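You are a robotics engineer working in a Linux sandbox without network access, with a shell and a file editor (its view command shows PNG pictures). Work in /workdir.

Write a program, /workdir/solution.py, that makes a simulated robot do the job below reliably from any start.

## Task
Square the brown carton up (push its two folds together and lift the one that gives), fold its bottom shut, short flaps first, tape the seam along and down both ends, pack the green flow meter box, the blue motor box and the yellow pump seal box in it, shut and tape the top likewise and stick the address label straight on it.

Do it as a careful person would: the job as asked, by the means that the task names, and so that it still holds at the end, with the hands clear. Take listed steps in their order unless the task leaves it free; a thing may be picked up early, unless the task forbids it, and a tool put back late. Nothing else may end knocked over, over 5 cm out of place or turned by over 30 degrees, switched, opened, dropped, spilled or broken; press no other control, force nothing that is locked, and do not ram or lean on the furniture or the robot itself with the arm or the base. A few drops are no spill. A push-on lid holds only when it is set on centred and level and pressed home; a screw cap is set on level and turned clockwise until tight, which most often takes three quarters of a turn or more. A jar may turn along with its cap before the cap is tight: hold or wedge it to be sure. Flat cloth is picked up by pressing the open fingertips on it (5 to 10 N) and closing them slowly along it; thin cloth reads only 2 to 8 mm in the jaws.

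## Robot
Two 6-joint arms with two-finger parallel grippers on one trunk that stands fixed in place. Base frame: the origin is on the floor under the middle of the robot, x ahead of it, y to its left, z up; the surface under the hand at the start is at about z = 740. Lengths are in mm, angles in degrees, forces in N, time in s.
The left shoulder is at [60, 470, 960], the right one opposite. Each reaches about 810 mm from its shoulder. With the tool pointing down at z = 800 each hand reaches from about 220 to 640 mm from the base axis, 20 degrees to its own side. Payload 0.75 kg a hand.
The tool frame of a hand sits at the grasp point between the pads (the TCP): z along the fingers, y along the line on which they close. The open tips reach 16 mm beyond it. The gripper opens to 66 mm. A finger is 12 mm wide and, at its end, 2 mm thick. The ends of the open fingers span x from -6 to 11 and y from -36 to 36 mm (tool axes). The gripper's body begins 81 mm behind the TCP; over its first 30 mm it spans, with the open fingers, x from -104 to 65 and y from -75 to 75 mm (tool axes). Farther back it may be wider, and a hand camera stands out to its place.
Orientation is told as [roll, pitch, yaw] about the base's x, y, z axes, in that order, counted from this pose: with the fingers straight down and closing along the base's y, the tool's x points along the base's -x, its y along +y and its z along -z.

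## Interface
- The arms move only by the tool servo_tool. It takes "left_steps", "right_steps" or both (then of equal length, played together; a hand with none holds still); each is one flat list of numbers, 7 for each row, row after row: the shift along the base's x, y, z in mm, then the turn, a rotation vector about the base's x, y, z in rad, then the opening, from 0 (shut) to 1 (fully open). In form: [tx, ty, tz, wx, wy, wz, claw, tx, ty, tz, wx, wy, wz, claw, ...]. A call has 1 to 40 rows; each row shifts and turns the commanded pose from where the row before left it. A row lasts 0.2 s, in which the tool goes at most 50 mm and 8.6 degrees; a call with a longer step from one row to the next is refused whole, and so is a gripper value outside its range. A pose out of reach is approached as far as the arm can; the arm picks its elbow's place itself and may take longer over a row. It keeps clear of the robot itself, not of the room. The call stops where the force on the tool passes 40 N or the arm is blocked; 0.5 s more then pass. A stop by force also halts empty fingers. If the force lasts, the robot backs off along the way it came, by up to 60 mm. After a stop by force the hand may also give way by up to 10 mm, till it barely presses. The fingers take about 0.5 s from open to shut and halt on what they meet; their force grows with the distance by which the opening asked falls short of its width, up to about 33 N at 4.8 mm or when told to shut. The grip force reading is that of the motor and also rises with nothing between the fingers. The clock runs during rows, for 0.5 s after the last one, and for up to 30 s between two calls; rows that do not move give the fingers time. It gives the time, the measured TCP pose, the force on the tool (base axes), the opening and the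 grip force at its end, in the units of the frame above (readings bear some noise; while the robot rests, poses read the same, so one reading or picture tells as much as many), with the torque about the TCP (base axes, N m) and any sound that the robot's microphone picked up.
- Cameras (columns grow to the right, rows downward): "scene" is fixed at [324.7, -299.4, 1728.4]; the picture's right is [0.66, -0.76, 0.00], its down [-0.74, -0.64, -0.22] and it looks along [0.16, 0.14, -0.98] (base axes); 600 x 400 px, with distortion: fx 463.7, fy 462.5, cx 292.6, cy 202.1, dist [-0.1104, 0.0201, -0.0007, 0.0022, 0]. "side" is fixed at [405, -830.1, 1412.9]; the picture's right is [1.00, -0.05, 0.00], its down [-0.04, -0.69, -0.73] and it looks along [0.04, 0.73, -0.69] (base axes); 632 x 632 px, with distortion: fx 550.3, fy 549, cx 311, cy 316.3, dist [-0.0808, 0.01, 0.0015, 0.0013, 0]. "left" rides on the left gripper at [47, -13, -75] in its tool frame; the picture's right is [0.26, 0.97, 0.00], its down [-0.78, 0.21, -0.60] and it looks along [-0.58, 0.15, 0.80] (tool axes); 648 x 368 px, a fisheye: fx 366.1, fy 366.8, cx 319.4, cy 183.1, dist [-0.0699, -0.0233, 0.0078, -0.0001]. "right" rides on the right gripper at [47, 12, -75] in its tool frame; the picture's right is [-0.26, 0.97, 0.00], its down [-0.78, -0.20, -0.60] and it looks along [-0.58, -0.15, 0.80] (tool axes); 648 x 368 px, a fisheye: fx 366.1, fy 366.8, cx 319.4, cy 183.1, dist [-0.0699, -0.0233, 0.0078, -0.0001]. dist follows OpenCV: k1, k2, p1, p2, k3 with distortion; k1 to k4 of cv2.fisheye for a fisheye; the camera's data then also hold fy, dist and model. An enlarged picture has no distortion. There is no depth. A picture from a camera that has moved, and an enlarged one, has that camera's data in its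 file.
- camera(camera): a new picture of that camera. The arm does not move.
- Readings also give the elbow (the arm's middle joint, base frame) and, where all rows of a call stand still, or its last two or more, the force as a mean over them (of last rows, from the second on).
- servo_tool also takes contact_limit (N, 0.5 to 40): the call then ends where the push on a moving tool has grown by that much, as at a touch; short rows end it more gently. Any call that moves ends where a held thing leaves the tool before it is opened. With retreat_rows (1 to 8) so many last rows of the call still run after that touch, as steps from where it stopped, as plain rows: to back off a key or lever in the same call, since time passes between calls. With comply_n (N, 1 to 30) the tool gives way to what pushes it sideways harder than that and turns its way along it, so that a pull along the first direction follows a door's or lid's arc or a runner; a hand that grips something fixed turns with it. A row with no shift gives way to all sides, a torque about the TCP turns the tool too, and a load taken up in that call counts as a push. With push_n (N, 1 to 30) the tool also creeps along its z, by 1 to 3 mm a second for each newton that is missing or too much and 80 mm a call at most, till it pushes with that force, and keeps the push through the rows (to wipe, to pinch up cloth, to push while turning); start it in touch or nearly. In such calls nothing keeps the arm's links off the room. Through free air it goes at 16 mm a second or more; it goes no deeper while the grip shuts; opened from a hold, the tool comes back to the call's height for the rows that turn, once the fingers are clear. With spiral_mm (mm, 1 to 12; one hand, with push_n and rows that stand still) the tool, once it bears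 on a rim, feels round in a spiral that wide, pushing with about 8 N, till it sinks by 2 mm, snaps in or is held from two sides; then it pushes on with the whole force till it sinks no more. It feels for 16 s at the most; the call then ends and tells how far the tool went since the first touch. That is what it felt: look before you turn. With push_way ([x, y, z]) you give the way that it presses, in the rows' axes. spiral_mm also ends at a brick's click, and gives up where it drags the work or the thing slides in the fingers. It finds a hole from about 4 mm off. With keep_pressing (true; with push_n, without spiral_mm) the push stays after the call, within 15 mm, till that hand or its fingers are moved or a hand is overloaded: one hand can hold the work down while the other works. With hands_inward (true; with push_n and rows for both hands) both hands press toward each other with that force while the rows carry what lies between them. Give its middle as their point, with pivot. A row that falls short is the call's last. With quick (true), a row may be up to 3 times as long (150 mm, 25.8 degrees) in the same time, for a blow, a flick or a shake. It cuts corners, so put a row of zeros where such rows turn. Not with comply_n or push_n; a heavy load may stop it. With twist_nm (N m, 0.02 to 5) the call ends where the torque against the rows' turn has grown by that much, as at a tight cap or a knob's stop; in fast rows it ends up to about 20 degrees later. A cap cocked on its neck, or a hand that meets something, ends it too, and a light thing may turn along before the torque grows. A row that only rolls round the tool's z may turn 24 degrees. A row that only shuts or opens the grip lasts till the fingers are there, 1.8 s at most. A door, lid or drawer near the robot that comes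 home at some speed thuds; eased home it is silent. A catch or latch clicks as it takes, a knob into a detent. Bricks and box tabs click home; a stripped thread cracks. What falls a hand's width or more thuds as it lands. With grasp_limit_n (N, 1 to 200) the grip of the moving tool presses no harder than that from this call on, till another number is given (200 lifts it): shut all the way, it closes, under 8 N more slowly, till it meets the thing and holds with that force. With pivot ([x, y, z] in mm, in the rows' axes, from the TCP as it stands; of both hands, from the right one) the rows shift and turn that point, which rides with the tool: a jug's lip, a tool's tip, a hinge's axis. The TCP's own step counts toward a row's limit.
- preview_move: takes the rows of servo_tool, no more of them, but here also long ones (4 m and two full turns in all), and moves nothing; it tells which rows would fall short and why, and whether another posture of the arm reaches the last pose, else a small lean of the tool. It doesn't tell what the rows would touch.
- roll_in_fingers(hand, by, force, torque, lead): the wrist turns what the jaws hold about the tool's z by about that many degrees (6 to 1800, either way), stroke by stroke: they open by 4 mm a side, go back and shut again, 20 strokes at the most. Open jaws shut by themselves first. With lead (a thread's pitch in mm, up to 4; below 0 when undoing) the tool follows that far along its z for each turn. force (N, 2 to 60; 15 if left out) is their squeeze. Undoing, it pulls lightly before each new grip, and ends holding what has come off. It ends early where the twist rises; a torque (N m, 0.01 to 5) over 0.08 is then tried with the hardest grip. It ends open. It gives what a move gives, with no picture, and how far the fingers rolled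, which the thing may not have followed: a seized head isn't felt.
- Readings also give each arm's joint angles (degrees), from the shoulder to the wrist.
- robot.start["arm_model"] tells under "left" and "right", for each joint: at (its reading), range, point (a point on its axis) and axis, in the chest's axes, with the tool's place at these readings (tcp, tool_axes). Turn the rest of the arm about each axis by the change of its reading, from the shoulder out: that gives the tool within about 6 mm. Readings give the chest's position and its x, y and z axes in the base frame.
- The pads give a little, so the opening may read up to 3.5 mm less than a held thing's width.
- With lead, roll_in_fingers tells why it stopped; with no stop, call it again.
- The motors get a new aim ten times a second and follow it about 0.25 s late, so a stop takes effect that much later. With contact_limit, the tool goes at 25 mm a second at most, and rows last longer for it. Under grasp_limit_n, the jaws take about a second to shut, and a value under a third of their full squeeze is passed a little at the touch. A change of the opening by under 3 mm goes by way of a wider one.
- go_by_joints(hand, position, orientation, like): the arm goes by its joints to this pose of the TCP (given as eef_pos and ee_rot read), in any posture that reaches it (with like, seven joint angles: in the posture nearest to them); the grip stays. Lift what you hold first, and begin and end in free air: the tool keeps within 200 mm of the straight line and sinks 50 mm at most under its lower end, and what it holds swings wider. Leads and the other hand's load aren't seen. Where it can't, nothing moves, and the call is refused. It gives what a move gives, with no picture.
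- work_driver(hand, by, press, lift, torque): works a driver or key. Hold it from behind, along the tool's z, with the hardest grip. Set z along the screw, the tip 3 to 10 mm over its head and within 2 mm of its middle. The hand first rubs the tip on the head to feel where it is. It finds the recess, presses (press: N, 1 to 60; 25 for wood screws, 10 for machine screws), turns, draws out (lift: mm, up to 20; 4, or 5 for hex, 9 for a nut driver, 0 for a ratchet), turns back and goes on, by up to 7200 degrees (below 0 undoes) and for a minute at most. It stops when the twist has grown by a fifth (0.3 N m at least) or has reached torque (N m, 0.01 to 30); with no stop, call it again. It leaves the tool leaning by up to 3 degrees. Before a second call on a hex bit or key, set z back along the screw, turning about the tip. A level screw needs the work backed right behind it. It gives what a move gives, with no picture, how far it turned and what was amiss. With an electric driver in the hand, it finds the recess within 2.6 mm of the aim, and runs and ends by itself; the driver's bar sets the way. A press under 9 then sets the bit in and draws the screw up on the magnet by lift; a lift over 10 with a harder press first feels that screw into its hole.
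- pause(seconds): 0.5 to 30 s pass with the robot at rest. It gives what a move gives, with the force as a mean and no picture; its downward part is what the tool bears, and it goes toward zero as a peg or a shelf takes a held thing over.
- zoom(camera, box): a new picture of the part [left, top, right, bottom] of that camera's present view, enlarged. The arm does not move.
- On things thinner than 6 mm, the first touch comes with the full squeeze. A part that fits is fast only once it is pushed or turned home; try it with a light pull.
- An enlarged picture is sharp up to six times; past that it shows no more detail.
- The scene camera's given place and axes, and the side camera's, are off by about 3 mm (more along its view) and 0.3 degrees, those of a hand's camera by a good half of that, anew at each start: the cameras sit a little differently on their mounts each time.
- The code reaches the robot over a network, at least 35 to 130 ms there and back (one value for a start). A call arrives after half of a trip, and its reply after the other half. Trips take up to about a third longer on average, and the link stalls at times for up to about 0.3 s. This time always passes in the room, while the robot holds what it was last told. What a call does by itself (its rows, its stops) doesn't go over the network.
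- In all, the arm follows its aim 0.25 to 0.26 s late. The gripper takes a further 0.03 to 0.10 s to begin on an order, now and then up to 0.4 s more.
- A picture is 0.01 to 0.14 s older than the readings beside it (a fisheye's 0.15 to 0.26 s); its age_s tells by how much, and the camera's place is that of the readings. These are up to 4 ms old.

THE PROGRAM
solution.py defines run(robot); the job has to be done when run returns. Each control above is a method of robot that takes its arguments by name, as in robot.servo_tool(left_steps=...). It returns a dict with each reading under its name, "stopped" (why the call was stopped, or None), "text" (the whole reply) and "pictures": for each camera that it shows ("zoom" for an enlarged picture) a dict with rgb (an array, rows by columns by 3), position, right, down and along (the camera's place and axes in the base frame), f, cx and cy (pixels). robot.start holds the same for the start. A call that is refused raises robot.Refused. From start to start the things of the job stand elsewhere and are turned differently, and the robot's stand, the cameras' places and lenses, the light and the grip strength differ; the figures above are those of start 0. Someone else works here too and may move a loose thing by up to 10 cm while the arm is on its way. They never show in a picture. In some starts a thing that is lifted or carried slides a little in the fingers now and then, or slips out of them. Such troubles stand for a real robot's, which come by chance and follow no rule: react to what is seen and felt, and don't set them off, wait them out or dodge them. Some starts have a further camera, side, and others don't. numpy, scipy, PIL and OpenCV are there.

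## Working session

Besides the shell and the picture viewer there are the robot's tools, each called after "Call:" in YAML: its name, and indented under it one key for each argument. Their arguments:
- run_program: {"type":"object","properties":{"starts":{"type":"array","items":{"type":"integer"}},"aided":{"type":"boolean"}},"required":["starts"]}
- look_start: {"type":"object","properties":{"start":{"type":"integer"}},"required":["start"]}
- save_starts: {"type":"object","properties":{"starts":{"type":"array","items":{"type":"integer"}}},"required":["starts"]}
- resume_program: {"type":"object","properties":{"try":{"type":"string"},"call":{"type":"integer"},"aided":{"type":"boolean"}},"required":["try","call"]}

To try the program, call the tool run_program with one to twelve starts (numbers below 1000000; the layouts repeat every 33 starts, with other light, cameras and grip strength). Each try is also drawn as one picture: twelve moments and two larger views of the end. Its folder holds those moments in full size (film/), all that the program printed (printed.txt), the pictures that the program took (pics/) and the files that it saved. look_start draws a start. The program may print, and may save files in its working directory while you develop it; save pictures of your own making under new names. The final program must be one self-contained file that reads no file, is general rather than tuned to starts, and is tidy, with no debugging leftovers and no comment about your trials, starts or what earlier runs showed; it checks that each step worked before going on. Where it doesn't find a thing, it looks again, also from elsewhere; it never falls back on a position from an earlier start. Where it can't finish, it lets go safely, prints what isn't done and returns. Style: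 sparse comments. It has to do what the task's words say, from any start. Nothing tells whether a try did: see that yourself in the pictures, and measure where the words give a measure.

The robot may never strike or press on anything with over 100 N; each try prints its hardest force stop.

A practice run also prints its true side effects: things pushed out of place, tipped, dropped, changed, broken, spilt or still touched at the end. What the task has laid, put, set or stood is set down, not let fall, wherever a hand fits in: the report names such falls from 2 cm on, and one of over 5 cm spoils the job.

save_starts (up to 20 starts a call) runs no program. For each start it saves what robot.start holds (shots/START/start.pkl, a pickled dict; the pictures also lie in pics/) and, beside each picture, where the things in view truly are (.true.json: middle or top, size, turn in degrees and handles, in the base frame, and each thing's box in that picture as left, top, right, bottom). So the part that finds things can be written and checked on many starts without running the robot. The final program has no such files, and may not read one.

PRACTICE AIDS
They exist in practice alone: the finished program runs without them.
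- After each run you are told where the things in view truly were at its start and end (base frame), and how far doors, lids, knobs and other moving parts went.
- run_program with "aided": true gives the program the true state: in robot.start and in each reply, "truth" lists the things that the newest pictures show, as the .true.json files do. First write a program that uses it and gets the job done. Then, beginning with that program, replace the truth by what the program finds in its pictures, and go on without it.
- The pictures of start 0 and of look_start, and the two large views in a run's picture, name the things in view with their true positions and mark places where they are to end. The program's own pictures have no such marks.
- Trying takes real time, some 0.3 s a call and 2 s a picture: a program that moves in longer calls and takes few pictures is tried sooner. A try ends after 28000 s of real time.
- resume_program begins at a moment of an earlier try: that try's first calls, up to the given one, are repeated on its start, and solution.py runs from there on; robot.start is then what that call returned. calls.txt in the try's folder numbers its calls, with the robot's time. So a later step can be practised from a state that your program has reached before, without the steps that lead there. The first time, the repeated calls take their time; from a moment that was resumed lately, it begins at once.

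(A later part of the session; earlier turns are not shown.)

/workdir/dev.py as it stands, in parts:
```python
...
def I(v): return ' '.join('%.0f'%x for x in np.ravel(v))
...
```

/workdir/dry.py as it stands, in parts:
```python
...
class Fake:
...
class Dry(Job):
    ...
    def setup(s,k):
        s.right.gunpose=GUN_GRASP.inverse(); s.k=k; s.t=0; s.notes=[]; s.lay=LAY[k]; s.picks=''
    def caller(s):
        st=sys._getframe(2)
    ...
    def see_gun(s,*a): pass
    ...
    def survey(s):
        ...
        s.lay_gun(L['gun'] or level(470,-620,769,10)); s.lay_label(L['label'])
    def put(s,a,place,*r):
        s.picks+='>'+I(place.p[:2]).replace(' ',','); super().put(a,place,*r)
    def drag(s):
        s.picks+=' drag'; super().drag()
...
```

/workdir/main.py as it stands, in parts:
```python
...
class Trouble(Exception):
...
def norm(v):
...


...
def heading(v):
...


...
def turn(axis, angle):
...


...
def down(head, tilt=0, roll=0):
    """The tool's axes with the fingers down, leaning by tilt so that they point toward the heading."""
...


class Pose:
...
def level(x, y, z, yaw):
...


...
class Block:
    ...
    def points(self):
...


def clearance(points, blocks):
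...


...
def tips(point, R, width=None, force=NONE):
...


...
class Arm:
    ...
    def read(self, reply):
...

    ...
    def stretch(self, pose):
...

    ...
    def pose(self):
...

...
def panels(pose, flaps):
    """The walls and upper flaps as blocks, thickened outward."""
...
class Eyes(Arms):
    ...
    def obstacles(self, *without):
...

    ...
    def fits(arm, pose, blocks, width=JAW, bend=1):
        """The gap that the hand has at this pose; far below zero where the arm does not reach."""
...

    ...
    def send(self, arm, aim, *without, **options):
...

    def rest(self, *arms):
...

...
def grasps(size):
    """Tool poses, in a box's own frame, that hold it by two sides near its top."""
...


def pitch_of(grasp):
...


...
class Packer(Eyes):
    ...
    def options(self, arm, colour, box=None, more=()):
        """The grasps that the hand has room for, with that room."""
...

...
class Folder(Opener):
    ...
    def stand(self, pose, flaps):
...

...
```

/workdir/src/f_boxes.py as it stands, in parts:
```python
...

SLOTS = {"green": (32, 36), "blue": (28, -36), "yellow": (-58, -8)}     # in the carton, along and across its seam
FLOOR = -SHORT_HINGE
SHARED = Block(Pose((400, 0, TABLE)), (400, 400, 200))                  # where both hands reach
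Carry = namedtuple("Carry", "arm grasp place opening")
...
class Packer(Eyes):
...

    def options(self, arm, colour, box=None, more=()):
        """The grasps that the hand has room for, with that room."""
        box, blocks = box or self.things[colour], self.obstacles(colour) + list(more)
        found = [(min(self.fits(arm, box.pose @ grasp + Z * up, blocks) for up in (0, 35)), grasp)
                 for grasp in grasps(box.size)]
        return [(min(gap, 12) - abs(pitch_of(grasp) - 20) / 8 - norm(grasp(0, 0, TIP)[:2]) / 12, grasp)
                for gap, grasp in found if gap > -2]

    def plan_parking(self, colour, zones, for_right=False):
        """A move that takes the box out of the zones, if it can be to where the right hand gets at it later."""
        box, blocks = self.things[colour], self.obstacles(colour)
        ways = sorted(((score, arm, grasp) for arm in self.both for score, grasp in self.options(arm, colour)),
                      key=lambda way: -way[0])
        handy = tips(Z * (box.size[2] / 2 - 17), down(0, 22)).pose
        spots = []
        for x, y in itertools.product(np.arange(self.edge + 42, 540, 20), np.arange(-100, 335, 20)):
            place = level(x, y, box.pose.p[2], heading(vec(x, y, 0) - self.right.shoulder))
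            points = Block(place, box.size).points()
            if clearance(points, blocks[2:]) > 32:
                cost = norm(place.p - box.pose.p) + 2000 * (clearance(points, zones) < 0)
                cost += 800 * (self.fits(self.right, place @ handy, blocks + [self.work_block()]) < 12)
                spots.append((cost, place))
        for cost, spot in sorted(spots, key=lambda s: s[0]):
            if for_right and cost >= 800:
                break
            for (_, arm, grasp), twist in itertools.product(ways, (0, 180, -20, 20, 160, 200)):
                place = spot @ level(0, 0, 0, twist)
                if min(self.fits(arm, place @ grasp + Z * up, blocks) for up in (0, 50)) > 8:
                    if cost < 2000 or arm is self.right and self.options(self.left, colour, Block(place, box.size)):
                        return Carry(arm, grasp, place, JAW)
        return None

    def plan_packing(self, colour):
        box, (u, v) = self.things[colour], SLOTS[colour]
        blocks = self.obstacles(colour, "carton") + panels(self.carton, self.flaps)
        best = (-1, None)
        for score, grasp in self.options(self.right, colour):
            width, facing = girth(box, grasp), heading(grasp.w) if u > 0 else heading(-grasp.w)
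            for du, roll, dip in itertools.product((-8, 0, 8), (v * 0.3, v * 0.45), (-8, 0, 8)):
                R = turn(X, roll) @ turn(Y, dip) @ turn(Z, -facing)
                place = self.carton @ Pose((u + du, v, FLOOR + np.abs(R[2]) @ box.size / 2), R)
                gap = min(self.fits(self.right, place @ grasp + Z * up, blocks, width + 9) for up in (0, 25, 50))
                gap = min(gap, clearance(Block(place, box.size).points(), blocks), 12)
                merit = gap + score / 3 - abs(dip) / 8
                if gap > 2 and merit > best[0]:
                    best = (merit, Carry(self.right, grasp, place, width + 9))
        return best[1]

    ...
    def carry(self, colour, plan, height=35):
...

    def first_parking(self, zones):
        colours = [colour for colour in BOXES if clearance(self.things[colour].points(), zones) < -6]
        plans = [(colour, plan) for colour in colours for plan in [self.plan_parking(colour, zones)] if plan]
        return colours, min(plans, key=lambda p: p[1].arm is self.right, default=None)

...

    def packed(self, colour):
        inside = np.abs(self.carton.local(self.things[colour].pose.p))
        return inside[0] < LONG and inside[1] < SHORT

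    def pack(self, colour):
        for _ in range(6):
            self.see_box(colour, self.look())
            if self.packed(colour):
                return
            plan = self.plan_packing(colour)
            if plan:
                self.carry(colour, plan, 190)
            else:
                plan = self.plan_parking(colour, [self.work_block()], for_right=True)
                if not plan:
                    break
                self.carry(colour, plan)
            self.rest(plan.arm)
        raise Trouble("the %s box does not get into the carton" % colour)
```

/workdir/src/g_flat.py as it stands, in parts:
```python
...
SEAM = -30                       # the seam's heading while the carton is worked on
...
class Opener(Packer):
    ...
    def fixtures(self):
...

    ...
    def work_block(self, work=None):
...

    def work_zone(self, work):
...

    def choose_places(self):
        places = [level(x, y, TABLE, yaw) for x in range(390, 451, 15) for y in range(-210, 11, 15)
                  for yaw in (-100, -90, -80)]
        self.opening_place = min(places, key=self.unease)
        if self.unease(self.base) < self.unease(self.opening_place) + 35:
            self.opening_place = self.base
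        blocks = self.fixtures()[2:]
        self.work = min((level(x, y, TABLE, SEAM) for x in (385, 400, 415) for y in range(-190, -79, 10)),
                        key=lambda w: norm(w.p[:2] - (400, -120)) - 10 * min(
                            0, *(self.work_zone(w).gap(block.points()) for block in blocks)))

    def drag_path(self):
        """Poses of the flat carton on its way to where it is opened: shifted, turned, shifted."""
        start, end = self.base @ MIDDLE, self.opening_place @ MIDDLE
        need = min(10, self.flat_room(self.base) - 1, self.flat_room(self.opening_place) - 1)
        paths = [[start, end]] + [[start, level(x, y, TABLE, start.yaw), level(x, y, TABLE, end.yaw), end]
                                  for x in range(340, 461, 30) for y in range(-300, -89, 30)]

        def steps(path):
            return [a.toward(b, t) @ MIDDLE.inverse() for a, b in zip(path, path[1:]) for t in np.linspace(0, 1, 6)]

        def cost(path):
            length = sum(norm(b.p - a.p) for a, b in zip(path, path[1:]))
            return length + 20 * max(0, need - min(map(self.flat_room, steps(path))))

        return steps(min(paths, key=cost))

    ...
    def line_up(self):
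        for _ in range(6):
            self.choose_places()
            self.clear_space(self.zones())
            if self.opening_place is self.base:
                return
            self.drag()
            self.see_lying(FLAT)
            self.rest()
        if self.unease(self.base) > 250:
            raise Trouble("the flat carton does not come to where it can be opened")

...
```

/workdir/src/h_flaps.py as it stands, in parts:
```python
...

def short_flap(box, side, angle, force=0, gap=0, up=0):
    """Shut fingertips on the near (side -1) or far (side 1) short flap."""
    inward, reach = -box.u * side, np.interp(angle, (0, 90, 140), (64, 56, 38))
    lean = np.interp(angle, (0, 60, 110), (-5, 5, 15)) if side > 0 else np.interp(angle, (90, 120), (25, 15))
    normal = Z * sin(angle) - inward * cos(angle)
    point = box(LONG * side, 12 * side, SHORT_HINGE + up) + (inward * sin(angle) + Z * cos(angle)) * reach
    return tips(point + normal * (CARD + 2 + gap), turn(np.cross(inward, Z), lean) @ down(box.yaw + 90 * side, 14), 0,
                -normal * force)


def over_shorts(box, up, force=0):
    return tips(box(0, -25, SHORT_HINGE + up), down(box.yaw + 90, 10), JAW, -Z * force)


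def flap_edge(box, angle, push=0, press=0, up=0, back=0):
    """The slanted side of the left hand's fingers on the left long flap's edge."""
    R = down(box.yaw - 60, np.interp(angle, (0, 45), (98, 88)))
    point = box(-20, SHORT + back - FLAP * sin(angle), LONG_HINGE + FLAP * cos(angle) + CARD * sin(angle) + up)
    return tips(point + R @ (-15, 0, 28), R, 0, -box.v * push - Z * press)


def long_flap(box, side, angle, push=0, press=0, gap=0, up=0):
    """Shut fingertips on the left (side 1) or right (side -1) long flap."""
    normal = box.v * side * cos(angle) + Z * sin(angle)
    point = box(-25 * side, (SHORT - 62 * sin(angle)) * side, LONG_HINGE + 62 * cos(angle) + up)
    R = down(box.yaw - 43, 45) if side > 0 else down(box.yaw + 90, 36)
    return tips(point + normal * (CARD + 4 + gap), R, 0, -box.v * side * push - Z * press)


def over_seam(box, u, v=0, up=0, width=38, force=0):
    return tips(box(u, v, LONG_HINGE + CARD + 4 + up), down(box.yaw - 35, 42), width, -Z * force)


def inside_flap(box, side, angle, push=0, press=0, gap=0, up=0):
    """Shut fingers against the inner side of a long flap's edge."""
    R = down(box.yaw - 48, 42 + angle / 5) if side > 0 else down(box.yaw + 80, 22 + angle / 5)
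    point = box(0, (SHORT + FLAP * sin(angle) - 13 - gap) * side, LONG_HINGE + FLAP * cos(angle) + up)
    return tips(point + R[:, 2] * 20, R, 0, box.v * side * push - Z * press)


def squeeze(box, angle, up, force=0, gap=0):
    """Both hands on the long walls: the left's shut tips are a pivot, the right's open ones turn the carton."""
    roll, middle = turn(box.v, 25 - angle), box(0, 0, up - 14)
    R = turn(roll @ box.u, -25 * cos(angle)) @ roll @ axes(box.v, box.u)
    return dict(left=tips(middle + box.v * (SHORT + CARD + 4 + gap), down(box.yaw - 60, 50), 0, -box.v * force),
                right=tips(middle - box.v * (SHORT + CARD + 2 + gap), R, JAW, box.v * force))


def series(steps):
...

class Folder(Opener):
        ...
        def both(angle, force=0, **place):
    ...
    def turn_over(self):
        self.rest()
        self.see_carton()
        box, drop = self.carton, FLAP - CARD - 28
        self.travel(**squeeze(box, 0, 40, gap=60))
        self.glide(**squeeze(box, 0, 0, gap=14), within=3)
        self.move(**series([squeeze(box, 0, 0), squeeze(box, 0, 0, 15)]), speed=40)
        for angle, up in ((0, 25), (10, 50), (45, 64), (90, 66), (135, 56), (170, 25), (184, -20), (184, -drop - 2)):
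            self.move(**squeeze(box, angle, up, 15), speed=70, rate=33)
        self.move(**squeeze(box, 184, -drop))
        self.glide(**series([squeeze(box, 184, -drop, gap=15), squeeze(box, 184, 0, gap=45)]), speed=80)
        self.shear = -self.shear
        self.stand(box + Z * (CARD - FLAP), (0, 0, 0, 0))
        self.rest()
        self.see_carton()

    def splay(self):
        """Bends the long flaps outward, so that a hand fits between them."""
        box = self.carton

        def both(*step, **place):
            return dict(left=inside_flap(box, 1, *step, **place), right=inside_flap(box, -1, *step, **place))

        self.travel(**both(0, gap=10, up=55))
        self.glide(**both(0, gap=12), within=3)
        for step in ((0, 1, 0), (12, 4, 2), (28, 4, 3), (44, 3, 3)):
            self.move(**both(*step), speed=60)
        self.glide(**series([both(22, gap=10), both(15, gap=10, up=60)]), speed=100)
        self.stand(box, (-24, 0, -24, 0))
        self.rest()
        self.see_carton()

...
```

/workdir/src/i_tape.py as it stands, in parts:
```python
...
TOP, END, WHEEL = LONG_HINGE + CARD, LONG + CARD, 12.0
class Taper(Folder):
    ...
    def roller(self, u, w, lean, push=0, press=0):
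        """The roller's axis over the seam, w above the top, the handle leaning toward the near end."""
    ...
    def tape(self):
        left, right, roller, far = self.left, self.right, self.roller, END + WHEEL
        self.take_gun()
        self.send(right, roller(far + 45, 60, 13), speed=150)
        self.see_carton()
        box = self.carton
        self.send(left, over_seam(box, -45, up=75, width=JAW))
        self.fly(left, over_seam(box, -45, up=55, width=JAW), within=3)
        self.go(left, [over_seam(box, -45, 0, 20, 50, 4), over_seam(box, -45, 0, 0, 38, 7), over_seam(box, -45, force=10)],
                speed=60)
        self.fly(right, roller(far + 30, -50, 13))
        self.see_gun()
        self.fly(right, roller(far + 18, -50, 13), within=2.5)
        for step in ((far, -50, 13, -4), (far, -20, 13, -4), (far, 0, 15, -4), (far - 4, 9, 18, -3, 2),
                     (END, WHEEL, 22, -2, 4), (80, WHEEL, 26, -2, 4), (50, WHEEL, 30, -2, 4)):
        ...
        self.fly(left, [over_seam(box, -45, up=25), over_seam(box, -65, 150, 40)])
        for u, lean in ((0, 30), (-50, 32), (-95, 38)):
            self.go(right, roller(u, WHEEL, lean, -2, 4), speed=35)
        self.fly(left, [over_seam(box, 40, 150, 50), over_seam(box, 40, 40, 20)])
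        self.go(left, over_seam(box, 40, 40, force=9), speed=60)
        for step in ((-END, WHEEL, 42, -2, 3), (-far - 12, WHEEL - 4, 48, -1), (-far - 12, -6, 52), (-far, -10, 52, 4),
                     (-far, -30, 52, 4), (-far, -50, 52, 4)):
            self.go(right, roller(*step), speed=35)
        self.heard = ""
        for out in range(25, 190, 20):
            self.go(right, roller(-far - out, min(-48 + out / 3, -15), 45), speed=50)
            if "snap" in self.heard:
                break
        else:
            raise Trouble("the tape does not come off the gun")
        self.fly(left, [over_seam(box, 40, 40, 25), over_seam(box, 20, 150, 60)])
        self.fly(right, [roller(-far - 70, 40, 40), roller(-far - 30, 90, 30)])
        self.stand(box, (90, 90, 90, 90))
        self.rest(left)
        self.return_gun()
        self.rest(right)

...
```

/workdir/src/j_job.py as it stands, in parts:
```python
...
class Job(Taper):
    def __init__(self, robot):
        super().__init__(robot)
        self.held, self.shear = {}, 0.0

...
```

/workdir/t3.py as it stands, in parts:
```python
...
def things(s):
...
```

```bash
cd /workdir; python3 - <<'E'
p='src/h_flaps.py'; s=open(p).read()
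s=s.replace("tips(box(0, -25, SHORT_HINGE + up), down(box.yaw + 90, 10), JAW","tips(box(0, -23, SHORT_HINGE + up), down(box.yaw + 79, 8), JAW")
s=s.replace("R = down(box.yaw - 60, np.interp(angle, (0, 45), (98, 88)))\n    point = box(-20,","R = down(box.yaw - 56, np.interp(angle, (0, 45), (98, 88)))\n    point = box(-36,")
s=s.replace("R @ (-15, 0, 28)","R @ (-14, 0, 25)")
s=s.replace("point = box(-25 * side, (SHORT","point = box(-38 if side > 0 else 25, (SHORT").replace("down(box.yaw - 43, 45) if","down(box.yaw - 47, 47) if")
s=s.replace("else down(box.yaw + 80, 22 + angle / 5)","else down(box.yaw + 108, 22 + angle / 5)")
s=s.replace("""def over_seam(box, u, v=0, up=0, width=38, force=0):
    return tips(box(u, v, LONG_HINGE + CARD + 4 + up), down(box.yaw - 35, 42), width, -Z * force)
""","""def over_seam(box, up=0, width=38, force=0, aside=0):
    \"\"\"A fingertip on either long flap.\"\"\"
    return tips(box(-45, aside, LONG_HINGE + CARD + 4 + up), down(box.yaw - 35, 42), width, -Z * force)


def beside_seam(box, up=0, force=0, aside=0):
    return tips(box(45, 48 + aside, LONG_HINGE + CARD + 4 + up), down(box.yaw - 44, 48), 30, -Z * force)
""")
open(p,'w').write(s)
p='src/i_tape.py'; s=open(p).read()
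old=s[s.index("        self.send(left, over_seam(box, -45, up=75"):s.index("        self.heard = \"\"")]
new='''        self.send(left, over_seam(box, 75, JAW))
        self.fly(left, over_seam(box, 55, JAW), within=3)
        self.go(left, [over_seam(box, 20, 50, 4), over_seam(box, 0, 38, 7), over_seam(box, force=10)], speed=60)
        self.fly(right, roller(far + 30, -50, 13))
        self.see_gun()
        self.fly(right, roller(far + 18, -50, 13), within=2.5)
        for step in ((far, -50, 13, -4), (far, -20, 13, -4), (far, 0, 13, -4), (far - 4, 9, 14, -3, 2),
                     (END, WHEEL, 15, -2, 4), (80, WHEEL, 15, -2, 4), (50, WHEEL, 15, -2, 4)):
            self.go(right, roller(*step), speed=35)
        self.fly(left, [over_seam(box, 25), over_seam(box, 40, aside=150)])
        for u, lean in ((0, 26), (-50, 34), (-95, 40)):
            self.go(right, roller(u, WHEEL, lean, -2, 4), speed=35)
        self.fly(left, [beside_seam(box, 45, aside=90), beside_seam(box, 20)])
        self.go(left, beside_seam(box, force=9), speed=60)
        for step in ((-END, WHEEL, 42, -2, 3), (-far - 12, WHEEL - 4, 48, -1), (-far - 12, -6, 52), (-far, -10, 52, 4),
                     (-far, -30, 52, 4), (-far, -50, 52, 4)):
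            self.go(right, roller(*step), speed=35)
'''
s=s.replace(old,new)
s=s.replace("[over_seam(box, 40, 40, 25), over_seam(box, 20, 150, 60)]","[beside_seam(box, 25), beside_seam(box, 60, aside=100)]")
open(p,'w').write(s)
p='src/g_flat.py'; s=open(p).read()
old=s[s.index("        blocks = self.fixtures()[2:]\n        self.work"):s.index("    def drag_path")]
new='''        self.work = min((level(x, y, TABLE, SEAM) for x in (385, 400, 415) for y in range(-170, -99, 10)),
                        key=self.crowding)

'''
s=s.replace(old,new)
s=s.replace('''    def choose_places(self):''','''    def crowding(self, work):
        """How badly the standing carton would be placed here."""
        blocks, hands = self.fixtures(), squeeze(work + Z * TOP, 184, 28, gap=25)
        gaps = [self.work_zone(work).gap(block.points()) + 14 for block in blocks[2:]]
        gaps += [self.fits(arm, hands[arm.hand].pose, blocks, hands[arm.hand].width) for arm in self.both]
        return norm(work.p[:2] - (400, -120)) + 5 * sum(max(0, 14 - gap) for gap in gaps)

    def choose_places(self):''')
open(p,'w').write(s)
p='src/f_boxes.py'; s=open(p).read()
s=s.replace("""        handy = tips(Z * (box.size[2] / 2 - 17), down(0, 22)).pose
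""","""        handy = tips(Z * (box.size[2] / 2 - 17), down(0, 26)).pose
        first = colour == next(c for c in SLOTS if not self.packed(c))
""")
s=s.replace("if clearance(points, blocks[2:]) > 32:","if clearance(points, blocks[2:]) > (14 if for_right else 30):")
s=s.replace("""                cost += 800 * (self.fits(self.right, place @ handy, blocks + [self.work_block()]) < 12)
""","""                if first:
                    cost += 800 * (self.fits(self.right, place @ handy, blocks + [self.work_block()]) < 10)
                else:
                    cost += 500 * (SHARED.gap(points) < 0)
""")
s=s.replace("np.arange(self.edge + 42, 540, 20), np.arange(-100, 335, 20)","np.arange(self.edge + 42, 540, 15), np.arange(-100, 335, 15)")
s=s.replace("""    def packed(self, colour):
        inside""","""    def packed(self, colour):
        if self.carton is None:
            return False
        inside""")
old=s[s.index("            plan = self.plan_packing(colour)"):s.index("""        raise Trouble("the %s box does not get into""")]
new='''            plan = self.plan_packing(colour)
            if plan:
                self.carry(colour, plan, 190)
            else:
                plan = self.plan_parking(colour, [self.work_block()], for_right=True)
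                move = (colour, plan) if plan else self.first_parking([self.work_block(), SHARED], colour)[1]
                if not move:
                    break
                plan = move[1]
                self.carry(*move)
            self.rest(plan.arm)
'''
s=s.replace(old,new)
s=s.replace("""    def first_parking(self, zones):
        colours = [colour for colour in BOXES if clearance(self.things[colour].points(), zones) < -6]
""","""    def first_parking(self, zones, but=None):
        colours = [colour for colour in BOXES
                   if colour != but and not self.packed(colour) and clearance(self.things[colour].points(), zones) < -6]
""")
s=s.replace("SHARED = Block(Pose((400, 0, TABLE)), (400, 400, 200))","SHARED = Block(Pose((300, 0, TABLE)), (190, 390, 200))")
s=s.replace("for _ in range(6):\n            self.see_box","for _ in range(8):\n            self.see_box")
open(p,'w').write(s)
p='src/j_job.py'; s=open(p).read()
s=s.replace("self.held, self.shear = {}, 0.0","self.held, self.carton, self.shear = {}, None, 0.0")
open(p,'w').write(s)
E
./mk; H=1 N=30 ./py dry.py 5
```

```text
5 560s cpu 20 390 -150 -80 138 W 400 -170  Ry22>385,5 Ly14>445,260 drag Rg22>439,-151 Lb22>355,140 Lb22>355,140 Lb22>355,140 Lb22>355,140 Lb22>355,140 Lb22>355,140 Lb22>355,140 Lb22>355,140 => packing: the blue box does not get into the carton @ pack_all:[1681, 1058]
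      fold_longs:1430 {'l-hand:fin4-/fin-6': -5}
      fold_longs:1431 {'l-hand:fin41/mount': -3}
      fold_longs:1435 {'r-hand:mount/mount': -1}
      fold_longs:1436 {'l-hand:mount/fin-6': 1, 'l-hand:mount/fin-4': -2}
      splay:1476 {'l-hand:mount/mount': -5, 'r-hand:mount/mount': -5}
      splay:1477 {'l-hand:mount/mount': -9, 'r-hand:mount/mount': -9}
      splay:1479 {'l-hand:mount/mount': 2, 'r-hand:mount/mount': 2}
```

```bash
cd /workdir; cat > t6.py <<'E'
from dry import *
s=Dry(Fake(5)); s.setup(5); box=level(400,-120,792,-30)
def H(L,R):
    o=[]
    for a,aim in ((s.left,L),(s.right,R)):
        q=a.ik(aim.pose)
        if q is None: return (-99,'ik '+a.hand)
        a.q=q; a.told=a.fk(q); a.opening=aim.width
    return hands(s.left,s.right)
def ins(side,hd,tl,du,gap=12):
    R=down(box.yaw+hd,tl); return tips(box(du,(SHORT-13-gap)*side,LONG_HINGE+FLAP)+R[:,2]*20,R,0)
for hd,tl,du in ((80,22,0),(80,28,0),(80,32,0),(70,28,10),(108,30,0)):
    print(hd,tl,du,[round(H(ins(1,-48,t,d),ins(-1,hd,tl,du))[0]) for t,d in ((42,0),(42,-15),(46,0),(46,-15))],I(s.right.q),I(s.left.q))
s.stand(box,(-24,0,-24,0))
B=panels(box,s.flaps); s.things['green']=Block(box@Pose((32,41,FLOOR+19)),BOXES['green'])
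for colour,slots in (('blue',((28,-36),(15,-36),(-25,-36),(-40,-36),(-40,-20),(-45,0))),('yellow',((-58,-8),(-50,-30),(45,-36)))):
  size=vec(*BOXES[colour])
  for u,v in slots:
    out=[]
    for grasp in grasps(size):
        if abs(heading(grasp.w))>1: continue
        facing=0 if u>0 else 180
        best=(-99,)
        for roll,dip in itertools.product((v*.3,v*.45),(-8,0,8)):
            R = turn(X, roll) @ turn(Y, dip) @ turn(Z, -facing)
            place = box @ Pose((u, v, FLOOR + np.abs(R[2]) @ size / 2), R)
            G=[min(s.fits(s.right, place @ grasp + Z * up, [b], size[1] + 9) for up in (0, 25, 50)) for b in B+[s.things['green']]]
            best=max(best,(min(G),int(np.argmin(G)),round(roll),dip))
        out.append((round(best[0]),round(pitch_of(grasp)),round(grasp(0,0,16)[0]),*best[1:]))
    print(colour,u,v,sorted(out)[::-1][:5])
E
./py t6.py
```

```text
80 22 0 [-1, 0, 6, 9] 43 8 111 4 39 -10 51 38 72 37 33 -52
80 28 0 [10, 8, 16, 16] 42 5 116 7 31 -13 51 38 72 37 33 -52
80 32 0 [16, 14, 23, 22] 42 4 119 10 25 -15 51 38 72 37 33 -52
70 28 10 [8, 18, 18, 28] 44 6 116 -3 31 6 51 38 72 37 33 -52
108 30 0 [11, 15, 20, 24] 35 8 113 32 40 -64 51 38 72 37 33 -52
blue 28 -36 [(5, 30, 0, 4, -16, 8), (5, 14, 0, 4, -16, -8), (4, 22, 0, 5, -16, 0), (0, 38, 0, 5, -16, 8), (-11, 46, 0, 5, -11, 8)]
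blue 15 -36 [(5, 30, 0, 4, -16, 8), (5, 14, 0, 4, -16, -8), (4, 22, 0, 5, -16, 0), (1, 6, 0, 3, -16, -8), (-2, 38, 0, 7, -16, 8)]
blue -25 -36 [(5, 30, 0, 4, -16, -8), (5, 14, 0, 4, -16, 8), (4, 22, 0, 5, -16, 0), (0, 38, 0, 5, -16, -8), (-9, 6, 0, 7, -16, 8)]
blue -40 -36 [(0, 38, 0, 5, -16, -8), (0, 22, 0, 5, -16, 8), (-1, 30, 0, 5, -16, 0), (-4, 14, 0, 7, -16, 8), (-11, 46, 0, 5, -11, -8)]
blue -40 -20 [(1, 38, 0, 5, -9, -8), (1, 22, 0, 8, -9, 8), (-1, 30, 0, 5, -9, 0), (-4, 14, 0, 7, -6, 8), (-6, 46, 0, 3, -6, -8)]
blue -45 0 [(4, 38, 0, 0, 0, -8), (4, 30, 0, 0, 0, 0), (4, 22, 0, 0, 0, 8), (-4, 46, 0, 3, 0, -8), (-5, 14, 0, 7, 0, 8)]
yellow -58 -8 [(0, 46, 0, 4, -4, -8), (0, 38, -13, 4, -4, -8), (0, 30, 0, 4, -4, 8), (-2, 38, 0, 7, -2, -8), (-2, 22, 0, 7, -2, 8)]
yellow -50 -30 [(-2, 30, -13, 7, -14, -8), (-3, 14, -13, 8, -14, 8), (-4, 46, 0, 8, -14, -8), (-4, 38, -13, 5, -14, -8), (-4, 30, 0, 8, -14, 8)]
yellow 45 -36 [(1, 30, -13, 8, -16, 8), (-1, 14, -13, 5, -16, -8), (-2, 22, -13, 5, -16, 0), (-4, 38, -13, 5, -16, 8), (-6, 38, 0, 5, -16, 8)]
```

```bash
cd /workdir; python3 - <<'E'
p='src/h_flaps.py'; s=open(p).read()
s=s.replace("else down(box.yaw + 108, 22 + angle / 5)","else down(box.yaw + 85, 30 + angle / 10)")
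s=s.replace("(28, 4, 3), (44, 3, 3))","(28, 4, 3), (44, 3, 3), (52, 2.5, 3))").replace("self.stand(box, (-24, 0, -24, 0))","self.stand(box, (-29, 0, -29, 0))")
s=s.replace("series([both(22, gap=10), both(15, gap=10, up=60)])","series([both(28, gap=10), both(20, gap=10, up=60)])")
open(p,'w').write(s)
p='src/f_boxes.py'; s=open(p).read()
s=s.replace('{"green": (32, 36), "blue": (28, -36), "yellow": (-58, -8)}','{"green": (36, 36), "blue": (24, -34), "yellow": (-52, -6)}')
s=s.replace("FLOOR = -SHORT_HINGE","FLOOR = 4 - SHORT_HINGE")
s=s.replace("(v * 0.3, v * 0.45), (-8, 0, 8)","(v * 0.35, v * 0.5), (-8, 0, 8)")
s=s.replace("if gap > 2 and merit","if gap > 0 and merit").replace("best = (-1, None)","best = (-1e3, None)")
open(p,'w').write(s)
p='dry.py'; s=open(p).read()
s=s.replace("""    def put(s,a,place,*r):""","""    def plan_packing(s,c):
        p=super().plan_packing(c)
        if p: s.picks+=' [%.0f]'%min(s.fits(s.right,p.place@p.grasp+Z*up,s.obstacles(c,'carton')+panels(s.carton,s.flaps),p.opening) for up in(0,25,50))
        return p
    def put(s,a,place,*r):""")
s=s.replace("""    def drag(s):""","""    def move(s,left=None,right=None,**o):
        for a,w in zip(s.both,(left,right)):
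            for x in (w if isinstance(w,list) else [w] if w else []):
                if a.stretch(x.pose)>REACH+4: s.notes.append(f'{s.caller()} {a.hand} stretch {a.stretch(x.pose):.0f}')
        return super().move(left,right,**o)
    def drag(s):""")
open(p,'w').write(s)
E
./mk; H=1 N=30 ./py dry.py 5
```

```text
5 561s cpu 20 390 -150 -80 138 W 400 -170  Ry22>385,5 Ly14>445,260 drag [12] Rg22>442,-153 Lb22>355,140 Lb22>355,140 Lb22>355,140 Lb22>355,140 Lb22>355,140 Lb22>355,140 Lb22>355,140 Lb22>355,140 => packing: the blue box does not get into the carton @ pack_all:[1681, 1058]
      fold_shorts:1417 left stretch 610
      fold_shorts:1417 left stretch 608
      fold_shorts:1417 left stretch 619
      fold_shorts:1417 left stretch 609
      fold_shorts:1419 left stretch 619
      fold_shorts:1419 left stretch 616
      fold_shorts:1420 left stretch 647
      fold_longs:1430 {'l-hand:fin4-/fin-6': -5}
      fold_longs:1431 {'l-hand:fin41/mount': -3}
      fold_longs:1435 {'r-hand:mount/mount': -1}
      fold_longs:1436 {'l-hand:mount/fin-6': 1, 'l-hand:mount/fin-4': -2}
      tape:1593 left stretch 604
      tape:1605 left stretch 605
```

```bash
cd /workdir; python3 - <<'E'
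p='src/h_flaps.py'; s=open(p).read()
s=s.replace("box(0, 0, up - 14)","box(0, 0, up - PIVOT)").replace("FLAP - CARD - 28","FLAP - CARD - 2 * PIVOT")
s=s.replace("def short_flap(","PIVOT = 23.0     # the carton is turned over about a line this far below the middle of its walls\n\n\ndef short_flap(",1)
s=s.replace("((0, 25), (10, 50), (45, 64), (90, 66), (135, 56), (170, 25), (184, -20), (184, -drop - 2))","((0, 25), (10, 50), (45, 66), (90, 66), (135, 58), (170, 28), (184, -8), (184, -drop - 2))")
open(p,'w').write(s)
p='src/g_flat.py'; s=open(p).read()
s=s.replace("squeeze(work + Z * TOP, 184, 28, gap=25)","squeeze(work + Z * TOP, 184, 2 * PIVOT, gap=25)").replace("range(-170, -99, 10)","(-130, -120, -105)")
open(p,'w').write(s)
E
./mk; cat > t7.py <<'E'
from dry import *
s=Dry(Fake(5)); s.setup(5); s.survey(); s.work=level(400,-120,740,-30); s.stand(level(400,-120,792,-30),(-29,0,-29,0))
del s.things['green'],s.things['yellow']
for yaw in (64,44,84):
    s.things['blue']=Block(level(355,140,760,yaw),BOXES['blue'])
    print([(round(x),round(pitch_of(g)),round(heading(g.w))) for x,g in s.options(s.right,'blue')],s.plan_packing('blue'))
    b=s.things['blue']; print([(round(pitch_of(g)),round(s.right.stretch(b.pose@g)),round(s.fits(s.right,b.pose@g,s.obstacles('blue')))) for g in grasps(b.size) if abs(heading(g.w))<1])
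E
./py t7.py
```

```text
[(-3, 30, 0)] Carry(arm=<main.Arm object at 0x7f3e542aa5d0>, grasp=<main.Pose object at 0x7f3e542ca890>, place=<main.Pose object at 0x7f3e542ca6d0>, opening=59.0)
[(6, 655, -1000), (14, 625, -1000), (22, 597, -1000), (30, 570, -2), (38, 545, -14), (46, 524, -1000)]
[(4, 30, 0), (2, 38, 0), (3, 46, 0)] Carry(arm=<main.Arm object at 0x7f3e542aa5d0>, grasp=<main.Pose object at 0x7f3e542ca7b0>, place=<main.Pose object at 0x7f3e542c9cc0>, opening=59.0)
[(6, 657, -1000), (14, 629, -1000), (22, 602, -1000), (30, 578, 5), (38, 555, 4), (46, 537, 7)]
[] None
[(6, 657, -1000), (14, 629, -1000), (22, 602, -1000), (30, 577, -16), (38, 555, -29), (46, 536, -35)]
```

```bash
cd /workdir; python3 - <<'E'
p='src/f_boxes.py'; s=open(p).read()
old=s[s.index("    def plan_parking("):s.index("    def plan_packing(")]
new='''    def plan_parking(self, colour, zones, for_right=False):
        """A move that takes the box out of the zones; the next one to be packed, to where the right hand gets at it."""
        box, blocks = self.things[colour], self.obstacles(colour)
        ways = sorted(((score, arm, grasp) for arm in self.both for score, grasp in self.options(arm, colour)),
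                      key=lambda way: -way[0])
        handy = [grasp for grasp in grasps(box.size) if 20 < pitch_of(grasp) < 32 and norm(grasp(0, 0, TIP)[:2]) < 1]
        later, first = blocks + [self.work_block()], colour == next(c for c in SLOTS if not self.packed(c))
        spots = []
        for x, y in itertools.product(np.arange(self.edge + 40, 540, 18), np.arange(-100, 335, 18)):
            for twist in (0, -20, 20):
                place = level(x, y, box.pose.p[2], heading(vec(x, y, 0) - self.right.shoulder) + twist)
                points = Block(place, box.size).points()
                if clearance(points, blocks[2:]) > (14 if for_right else 28):
                    cost = norm(place.p - box.pose.p) + abs(twist) + 4000 * (clearance(points, zones) < 0)
                    if first:
                        room = max(self.fits(self.right, place @ grasp, later) for grasp in handy)
                        cost += 1000 if room < 12 else 8 * max(0, 25 - room)
                    spots.append((cost + 500 * (not first and SHARED.gap(points) < 0), place))
        for cost, spot in sorted(spots, key=lambda s: s[0]):
            if for_right and cost >= 1000:
                break
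            for (_, arm, grasp), twist in itertools.product(ways, (0, 180, 90, 270) if box.size[0] < JAW else (0, 180)):
                place = spot @ level(0, 0, 0, twist)
                if min(self.fits(arm, place @ grasp + Z * up, blocks) for up in (0, 50)) > 8:
                    if cost < 4000 or arm is self.right and self.options(self.left, colour, Block(place, box.size)):
                        return Carry(arm, grasp, place, JAW)
        return None

'''
s=s.replace(old,new)
s=s.replace("""    def options(self, arm, colour, box=None, more=()):""","""    def options(self, arm, colour, box=None):""").replace("self.obstacles(colour) + list(more)","self.obstacles(colour)")
open(p,'w').write(s)
E
./mk; (N=4 ./py dry.py $(seq 0 16) > /tmp/a.txt 2>&1 & N=4 ./py dry.py $(seq 17 32) > /tmp/b.txt 2>&1; wait); cat /tmp/a.txt /tmp/b.txt | cut -c1-260
```

```text
0 73s cpu 7 420 -150 -90 0 W 400 -130  Lg30>431,152 Lg30>431,152 Ly22>323,242 => making room: the boxes stay in the way @ line_up:[1224, 1034]
1 589s cpu 18 420 -120 -90 15 W 400 -120  Lg22>323,152 Ly22>449,170 Rb22>449,26 Lb22>395,242 drag [12] Rg22>442,-103 Lb22>323,152 Lb22>323,152 Lb22>323,152 Lb22>323,152 Lb22>323,152 Lb22>323,152 Lb22>323,152 Lb22>323,152 => packing: the blue box does not get i
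      pick:990 {'r-carton': 1}
      fold_shorts:1423 left stretch 606
2 129s cpu 19 420 -105 -90 22 W 400 -120  Ly22>323,242 Lb22>539,260 drag drag drag drag drag drag => making room: the flat carton does not come to where it can be opened @ line_up:[1231]
3 44s cpu 5 420 -150 -100 30 W 400 -120  Lg22>323,260 Lb22>431,170 => making room: the boxes stay in the way @ line_up:[1224, 1034]
4 145s cpu 20 420 -150 -90 2 W 385 -130  Ly30>449,134 Lb22>395,224 Rg30>341,134 drag drag drag drag drag drag => making room: the flat carton does not come to where it can be opened @ line_up:[1231]
5 557s cpu 15 390 -150 -80 138 W 400 -120  Ry22>377,8 Ly14>431,260 drag [12] Rg22>442,-103 Lb22>323,152 Lb22>323,152 Lb22>323,152 Lb22>323,152 Lb22>323,152 Lb22>323,152 Lb22>323,152 Lb22>323,152 => packing: the blue box does not get into the carton @ pack_all:
      fold_shorts:1423 left stretch 606
6 45s cpu 5 420 -150 -90 0 W 400 -120  Ly22>449,134 Lg22>341,260 => making room: the boxes stay in the way @ line_up:[1224, 1034]
7 185s cpu 4 436 -91 -94 61 W 400 -120  Ly22>467,188 => taping the bottom: the right hand cannot reach [ 392. -451.  857.] @ tape:[1580, 1525, 806]
      fold_shorts:1423 left stretch 606
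8 235s cpu 8 417 -150 -88 9 W 400 -120  Lg22>323,224 Ly46>431,242 drag => taping the bottom: the right hand cannot reach [ 426. -644.  807.] @ tape:[1580, 1530, 371]
      fold_shorts:1423 left stretch 606
9 235s cpu 8 420 -150 -90 0 W 385 -120  Lg22>431,152 Lb22>377,278 drag => taping the bottom: the right hand cannot reach [ 445. -642.  807.] @ tape:[1580, 1530, 371]
10 545s cpu 15 420 -150 -100 30 W 400 -120  Ry30>485,62 Ly6>467,278 drag [10] Rg30>449,-107 Lb22>323,152 Lb22>323,152 Lb22>323,152 Lb22>323,152 Lb22>323,152 Lb22>323,152 Lb22>323,152 Lb22>323,152 => packing: the blue box does not get into the carton @ pack_all
      fold_shorts:1423 left stretch 606
      pick:981 {'r-carton': 0}
      pick:982 {'r-carton': 0}
      pick:983 {'r-carton': 0}
11 204s cpu 6 420 -150 -90 0 W 400 -120  Lb14>521,44 drag => taping the bottom: the right hand cannot reach [ 388. -561.  857.] @ tape:[1580, 1525, 806]
      fold_shorts:1423 left stretch 606
12 23s cpu 3 420 -45 -100 82 W 400 -120  Lb22>323,242 => making room: the boxes stay in the way @ line_up:[1224, 1034]
13 592s cpu 16 420 -135 -90 8 W 400 -120  Ly22>485,152 drag Lb38>449,62 Lg22>323,152 [12] Rg22>442,-103 Lb38>323,152 Lb22>323,152 Lb22>323,152 Lb22>323,152 Lb22>323,152 Lb22>323,152 Lb22>323,152 Lb22>323,152 => packing: the blue box does not get into the carto
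      fold_shorts:1423 left stretch 606
      take_gun:1541 {'r-back': 2}
      return_gun:1566 {'r-back': 0}
      release:1004 {'r-back': 0}
14 58s cpu 6 420 -195 -90 39 W 385 -130  Ly22>449,98 drag => squaring the carton: the left hand cannot reach [395. -76. 757.] @ square_up:[1287, 1244, 73]
15 120s cpu 18 420 -150 -100 30 W 400 -120  Lg22>323,152 Ly22>485,134 drag drag drag drag drag drag => making room: the flat carton does not come to where it can be opened @ line_up:[1231]
16 584s cpu 19 420 -150 -90 0 W 400 -120  Ly46>485,170 Lb22>521,44 drag drag Lg22>323,152 [12] Rg22>442,-103 Lb30>323,152 Lb22>323,152 Lb22>323,152 Lb22>323,152 Lb22>323,152 Lb22>323,152 Lb22>323,152 Lb22>323,152 => packing: the blue box does not get into the 
      fold_shorts:1423 left stretch 606
17 384s cpu 12 420 -150 -90 0 W 400 -120  Lb14>413,242 drag drag Ly14>323,242 => packing: the green box does not get into the carton @ pack_all:[1684, 1058]
      fold_shorts:1423 left stretch 606
18 142s cpu 21 420 -150 -100 32 W 400 -120  Lb14>395,224 Ry30>467,8 Ly14>521,278 drag drag drag drag drag drag => making room: the flat carton does not come to where it can be opened @ line_up:[1231]
19 610s cpu 22 420 -150 -90 0 W 400 -120  Lb22>431,134 Rg22>323,152 Ry30>431,26 Ly6>521,188 drag drag [12] Rg22>442,-103 Lb22>323,152 Lb22>323,152 Lb22>323,152 Lb22>323,152 Lb22>323,152 Lb22>323,152 Lb22>323,152 Lb22>323,152 => packing: the blue box does not g
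      pick:982 {'l-label': 0}
      fold_shorts:1423 left stretch 606
20 204s cpu 7 420 -105 -90 23 W 400 -120  Lg22>323,152 drag => taping the bottom: the right hand cannot reach [ 454. -508.  857.] @ tape:[1580, 1525, 806]
      fold_shorts:1423 left stretch 606
21 628s cpu 20 420 -150 -80 30 W 400 -120  Lg22>467,188 Lb30>395,242 drag drag Ly22>323,296 Lg22>323,152 [12] Rg22>442,-103 Lb22>323,152 Lb22>323,152 Lb22>323,152 Lb22>323,152 Lb22>323,152 Lb22>323,152 Lb22>323,152 Lb22>323,152 => packing: the blue box does no
      pick:981 {'l-label': -1}
      pick:982 {'l-label': -1}
      fold_shorts:1423 left stretch 606
22 619s cpu 19 420 -150 -90 0 W 400 -120  Lg22>323,152 Lb22>431,134 Ry22>449,-28 Ly38>467,224 drag [12] Rg22>442,-103 Lb22>323,152 Lb22>323,152 Lb22>323,152 Lb22>323,152 Lb22>323,152 Lb22>323,152 Lb22>323,152 Lb22>323,152 => packing: the blue box does not get 
      pick:981 {'l-label': -1}
      pick:982 {'l-feeder': 2}
      pick:983 {'l-feeder': 2}
      pick:990 {'l-label': 0, 'l-feeder': 2}
23 555s cpu 16 420 -150 -90 2 W 400 -120  Lb22>431,134 drag Lg22>323,134 [12] Rg22>442,-103 Lb22>323,134 Lb22>323,134 Lb22>323,134 Lb22>323,134 Lb22>323,134 Lb22>323,134 Lb22>323,134 Lb22>323,134 => packing: the blue box does not get into the carton @ pack_all
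      fold_shorts:1423 left stretch 606
24 56s cpu 6 420 -195 -90 22 W 400 -120  Ly22>395,242 drag => squaring the carton: the left hand cannot reach [395. -76. 757.] @ square_up:[1287, 1244, 73]
25 210s cpu 6 420 -150 -100 30 W 400 -120  Ly22>431,242 drag => taping the bottom: the right hand cannot reach [ 396. -550.  807.] @ tape:[1580, 1530, 371]
      fold_shorts:1423 left stretch 606
26 46s cpu 5 420 -150 -80 30 W 400 -120  Lb22>449,188 Lg22>359,260 => making room: the boxes stay in the way @ line_up:[1224, 1034]
      put:996 {'l-label': -1}
27 526s cpu 15 420 -135 -90 8 W 400 -120  drag Lg22>323,134 [12] Rg22>442,-103 Lb14>323,152 Lb22>323,152 Lb22>323,152 Lb22>323,152 Lb22>323,152 Lb22>323,152 Lb22>323,152 Lb22>323,152 => packing: the blue box does not get into the carton @ pack_all:[1684, 1058]
      fold_shorts:1423 left stretch 606
28 546s cpu 15 414 -150 -86 18 W 400 -120  Ly22>449,134 drag Lg22>323,152 [12] Rg22>442,-103 Lb22>323,152 Lb22>323,152 Lb22>323,152 Lb22>323,152 Lb22>323,152 Lb22>323,152 Lb22>323,152 Lb22>323,152 => packing: the blue box does not get into the carton @ pack_al
      fold_shorts:1423 left stretch 606
29 573s cpu 16 420 -150 -80 30 W 400 -120  Ly6>341,242 Lb22>431,242 drag Lg22>323,134 [12] Rg22>442,-103 Lb22>323,152 Lb22>323,152 Lb22>323,152 Lb22>323,152 Lb22>323,152 Lb22>323,152 Lb22>323,152 Lb22>323,152 => packing: the blue box does not get into the cart
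      fold_shorts:1423 left stretch 606
      pick:990 {'l-label': 0}
30 592s cpu 16 420 -150 -90 0 W 400 -120  Ly22>449,134 Rb30>521,44 drag Lg22>323,152 [12] Rg22>442,-103 Lb22>323,152 Lb22>323,152 Lb22>323,152 Lb22>323,152 Lb22>323,152 Lb22>323,152 Lb22>323,152 Lb22>323,152 => packing: the blue box does not get into the carto
      fold_shorts:1423 left stretch 606
      pick:981 {'l-label': -2}
      pick:982 {'l-label': -2}
31 550s cpu 16 420 -90 -90 30 W 400 -120  Ly22>485,278 drag Lg22>323,152 [12] Rg22>442,-103 Lb22>323,152 Lb22>323,152 Lb22>323,152 Lb22>323,152 Lb22>323,152 Lb22>323,152 Lb22>323,152 Lb22>323,152 => packing: the blue box does not get into the carton @ pack_all
      fold_shorts:1423 left stretch 606
32 579s cpu 17 420 -150 -90 0 W 400 -120  Ly22>431,278 drag Lb22>323,242 Lg22>341,152 [12] Rg22>442,-103 Lb22>323,152 Lb22>323,152 Lb22>323,152 Lb22>323,152 Lb22>323,152 Lb22>323,152 Lb22>323,152 Lb22>323,152 => packing: the blue box does not get into the cart
      fold_shorts:1423 left stretch 606
      pick:990 {'l-label': 0}
```

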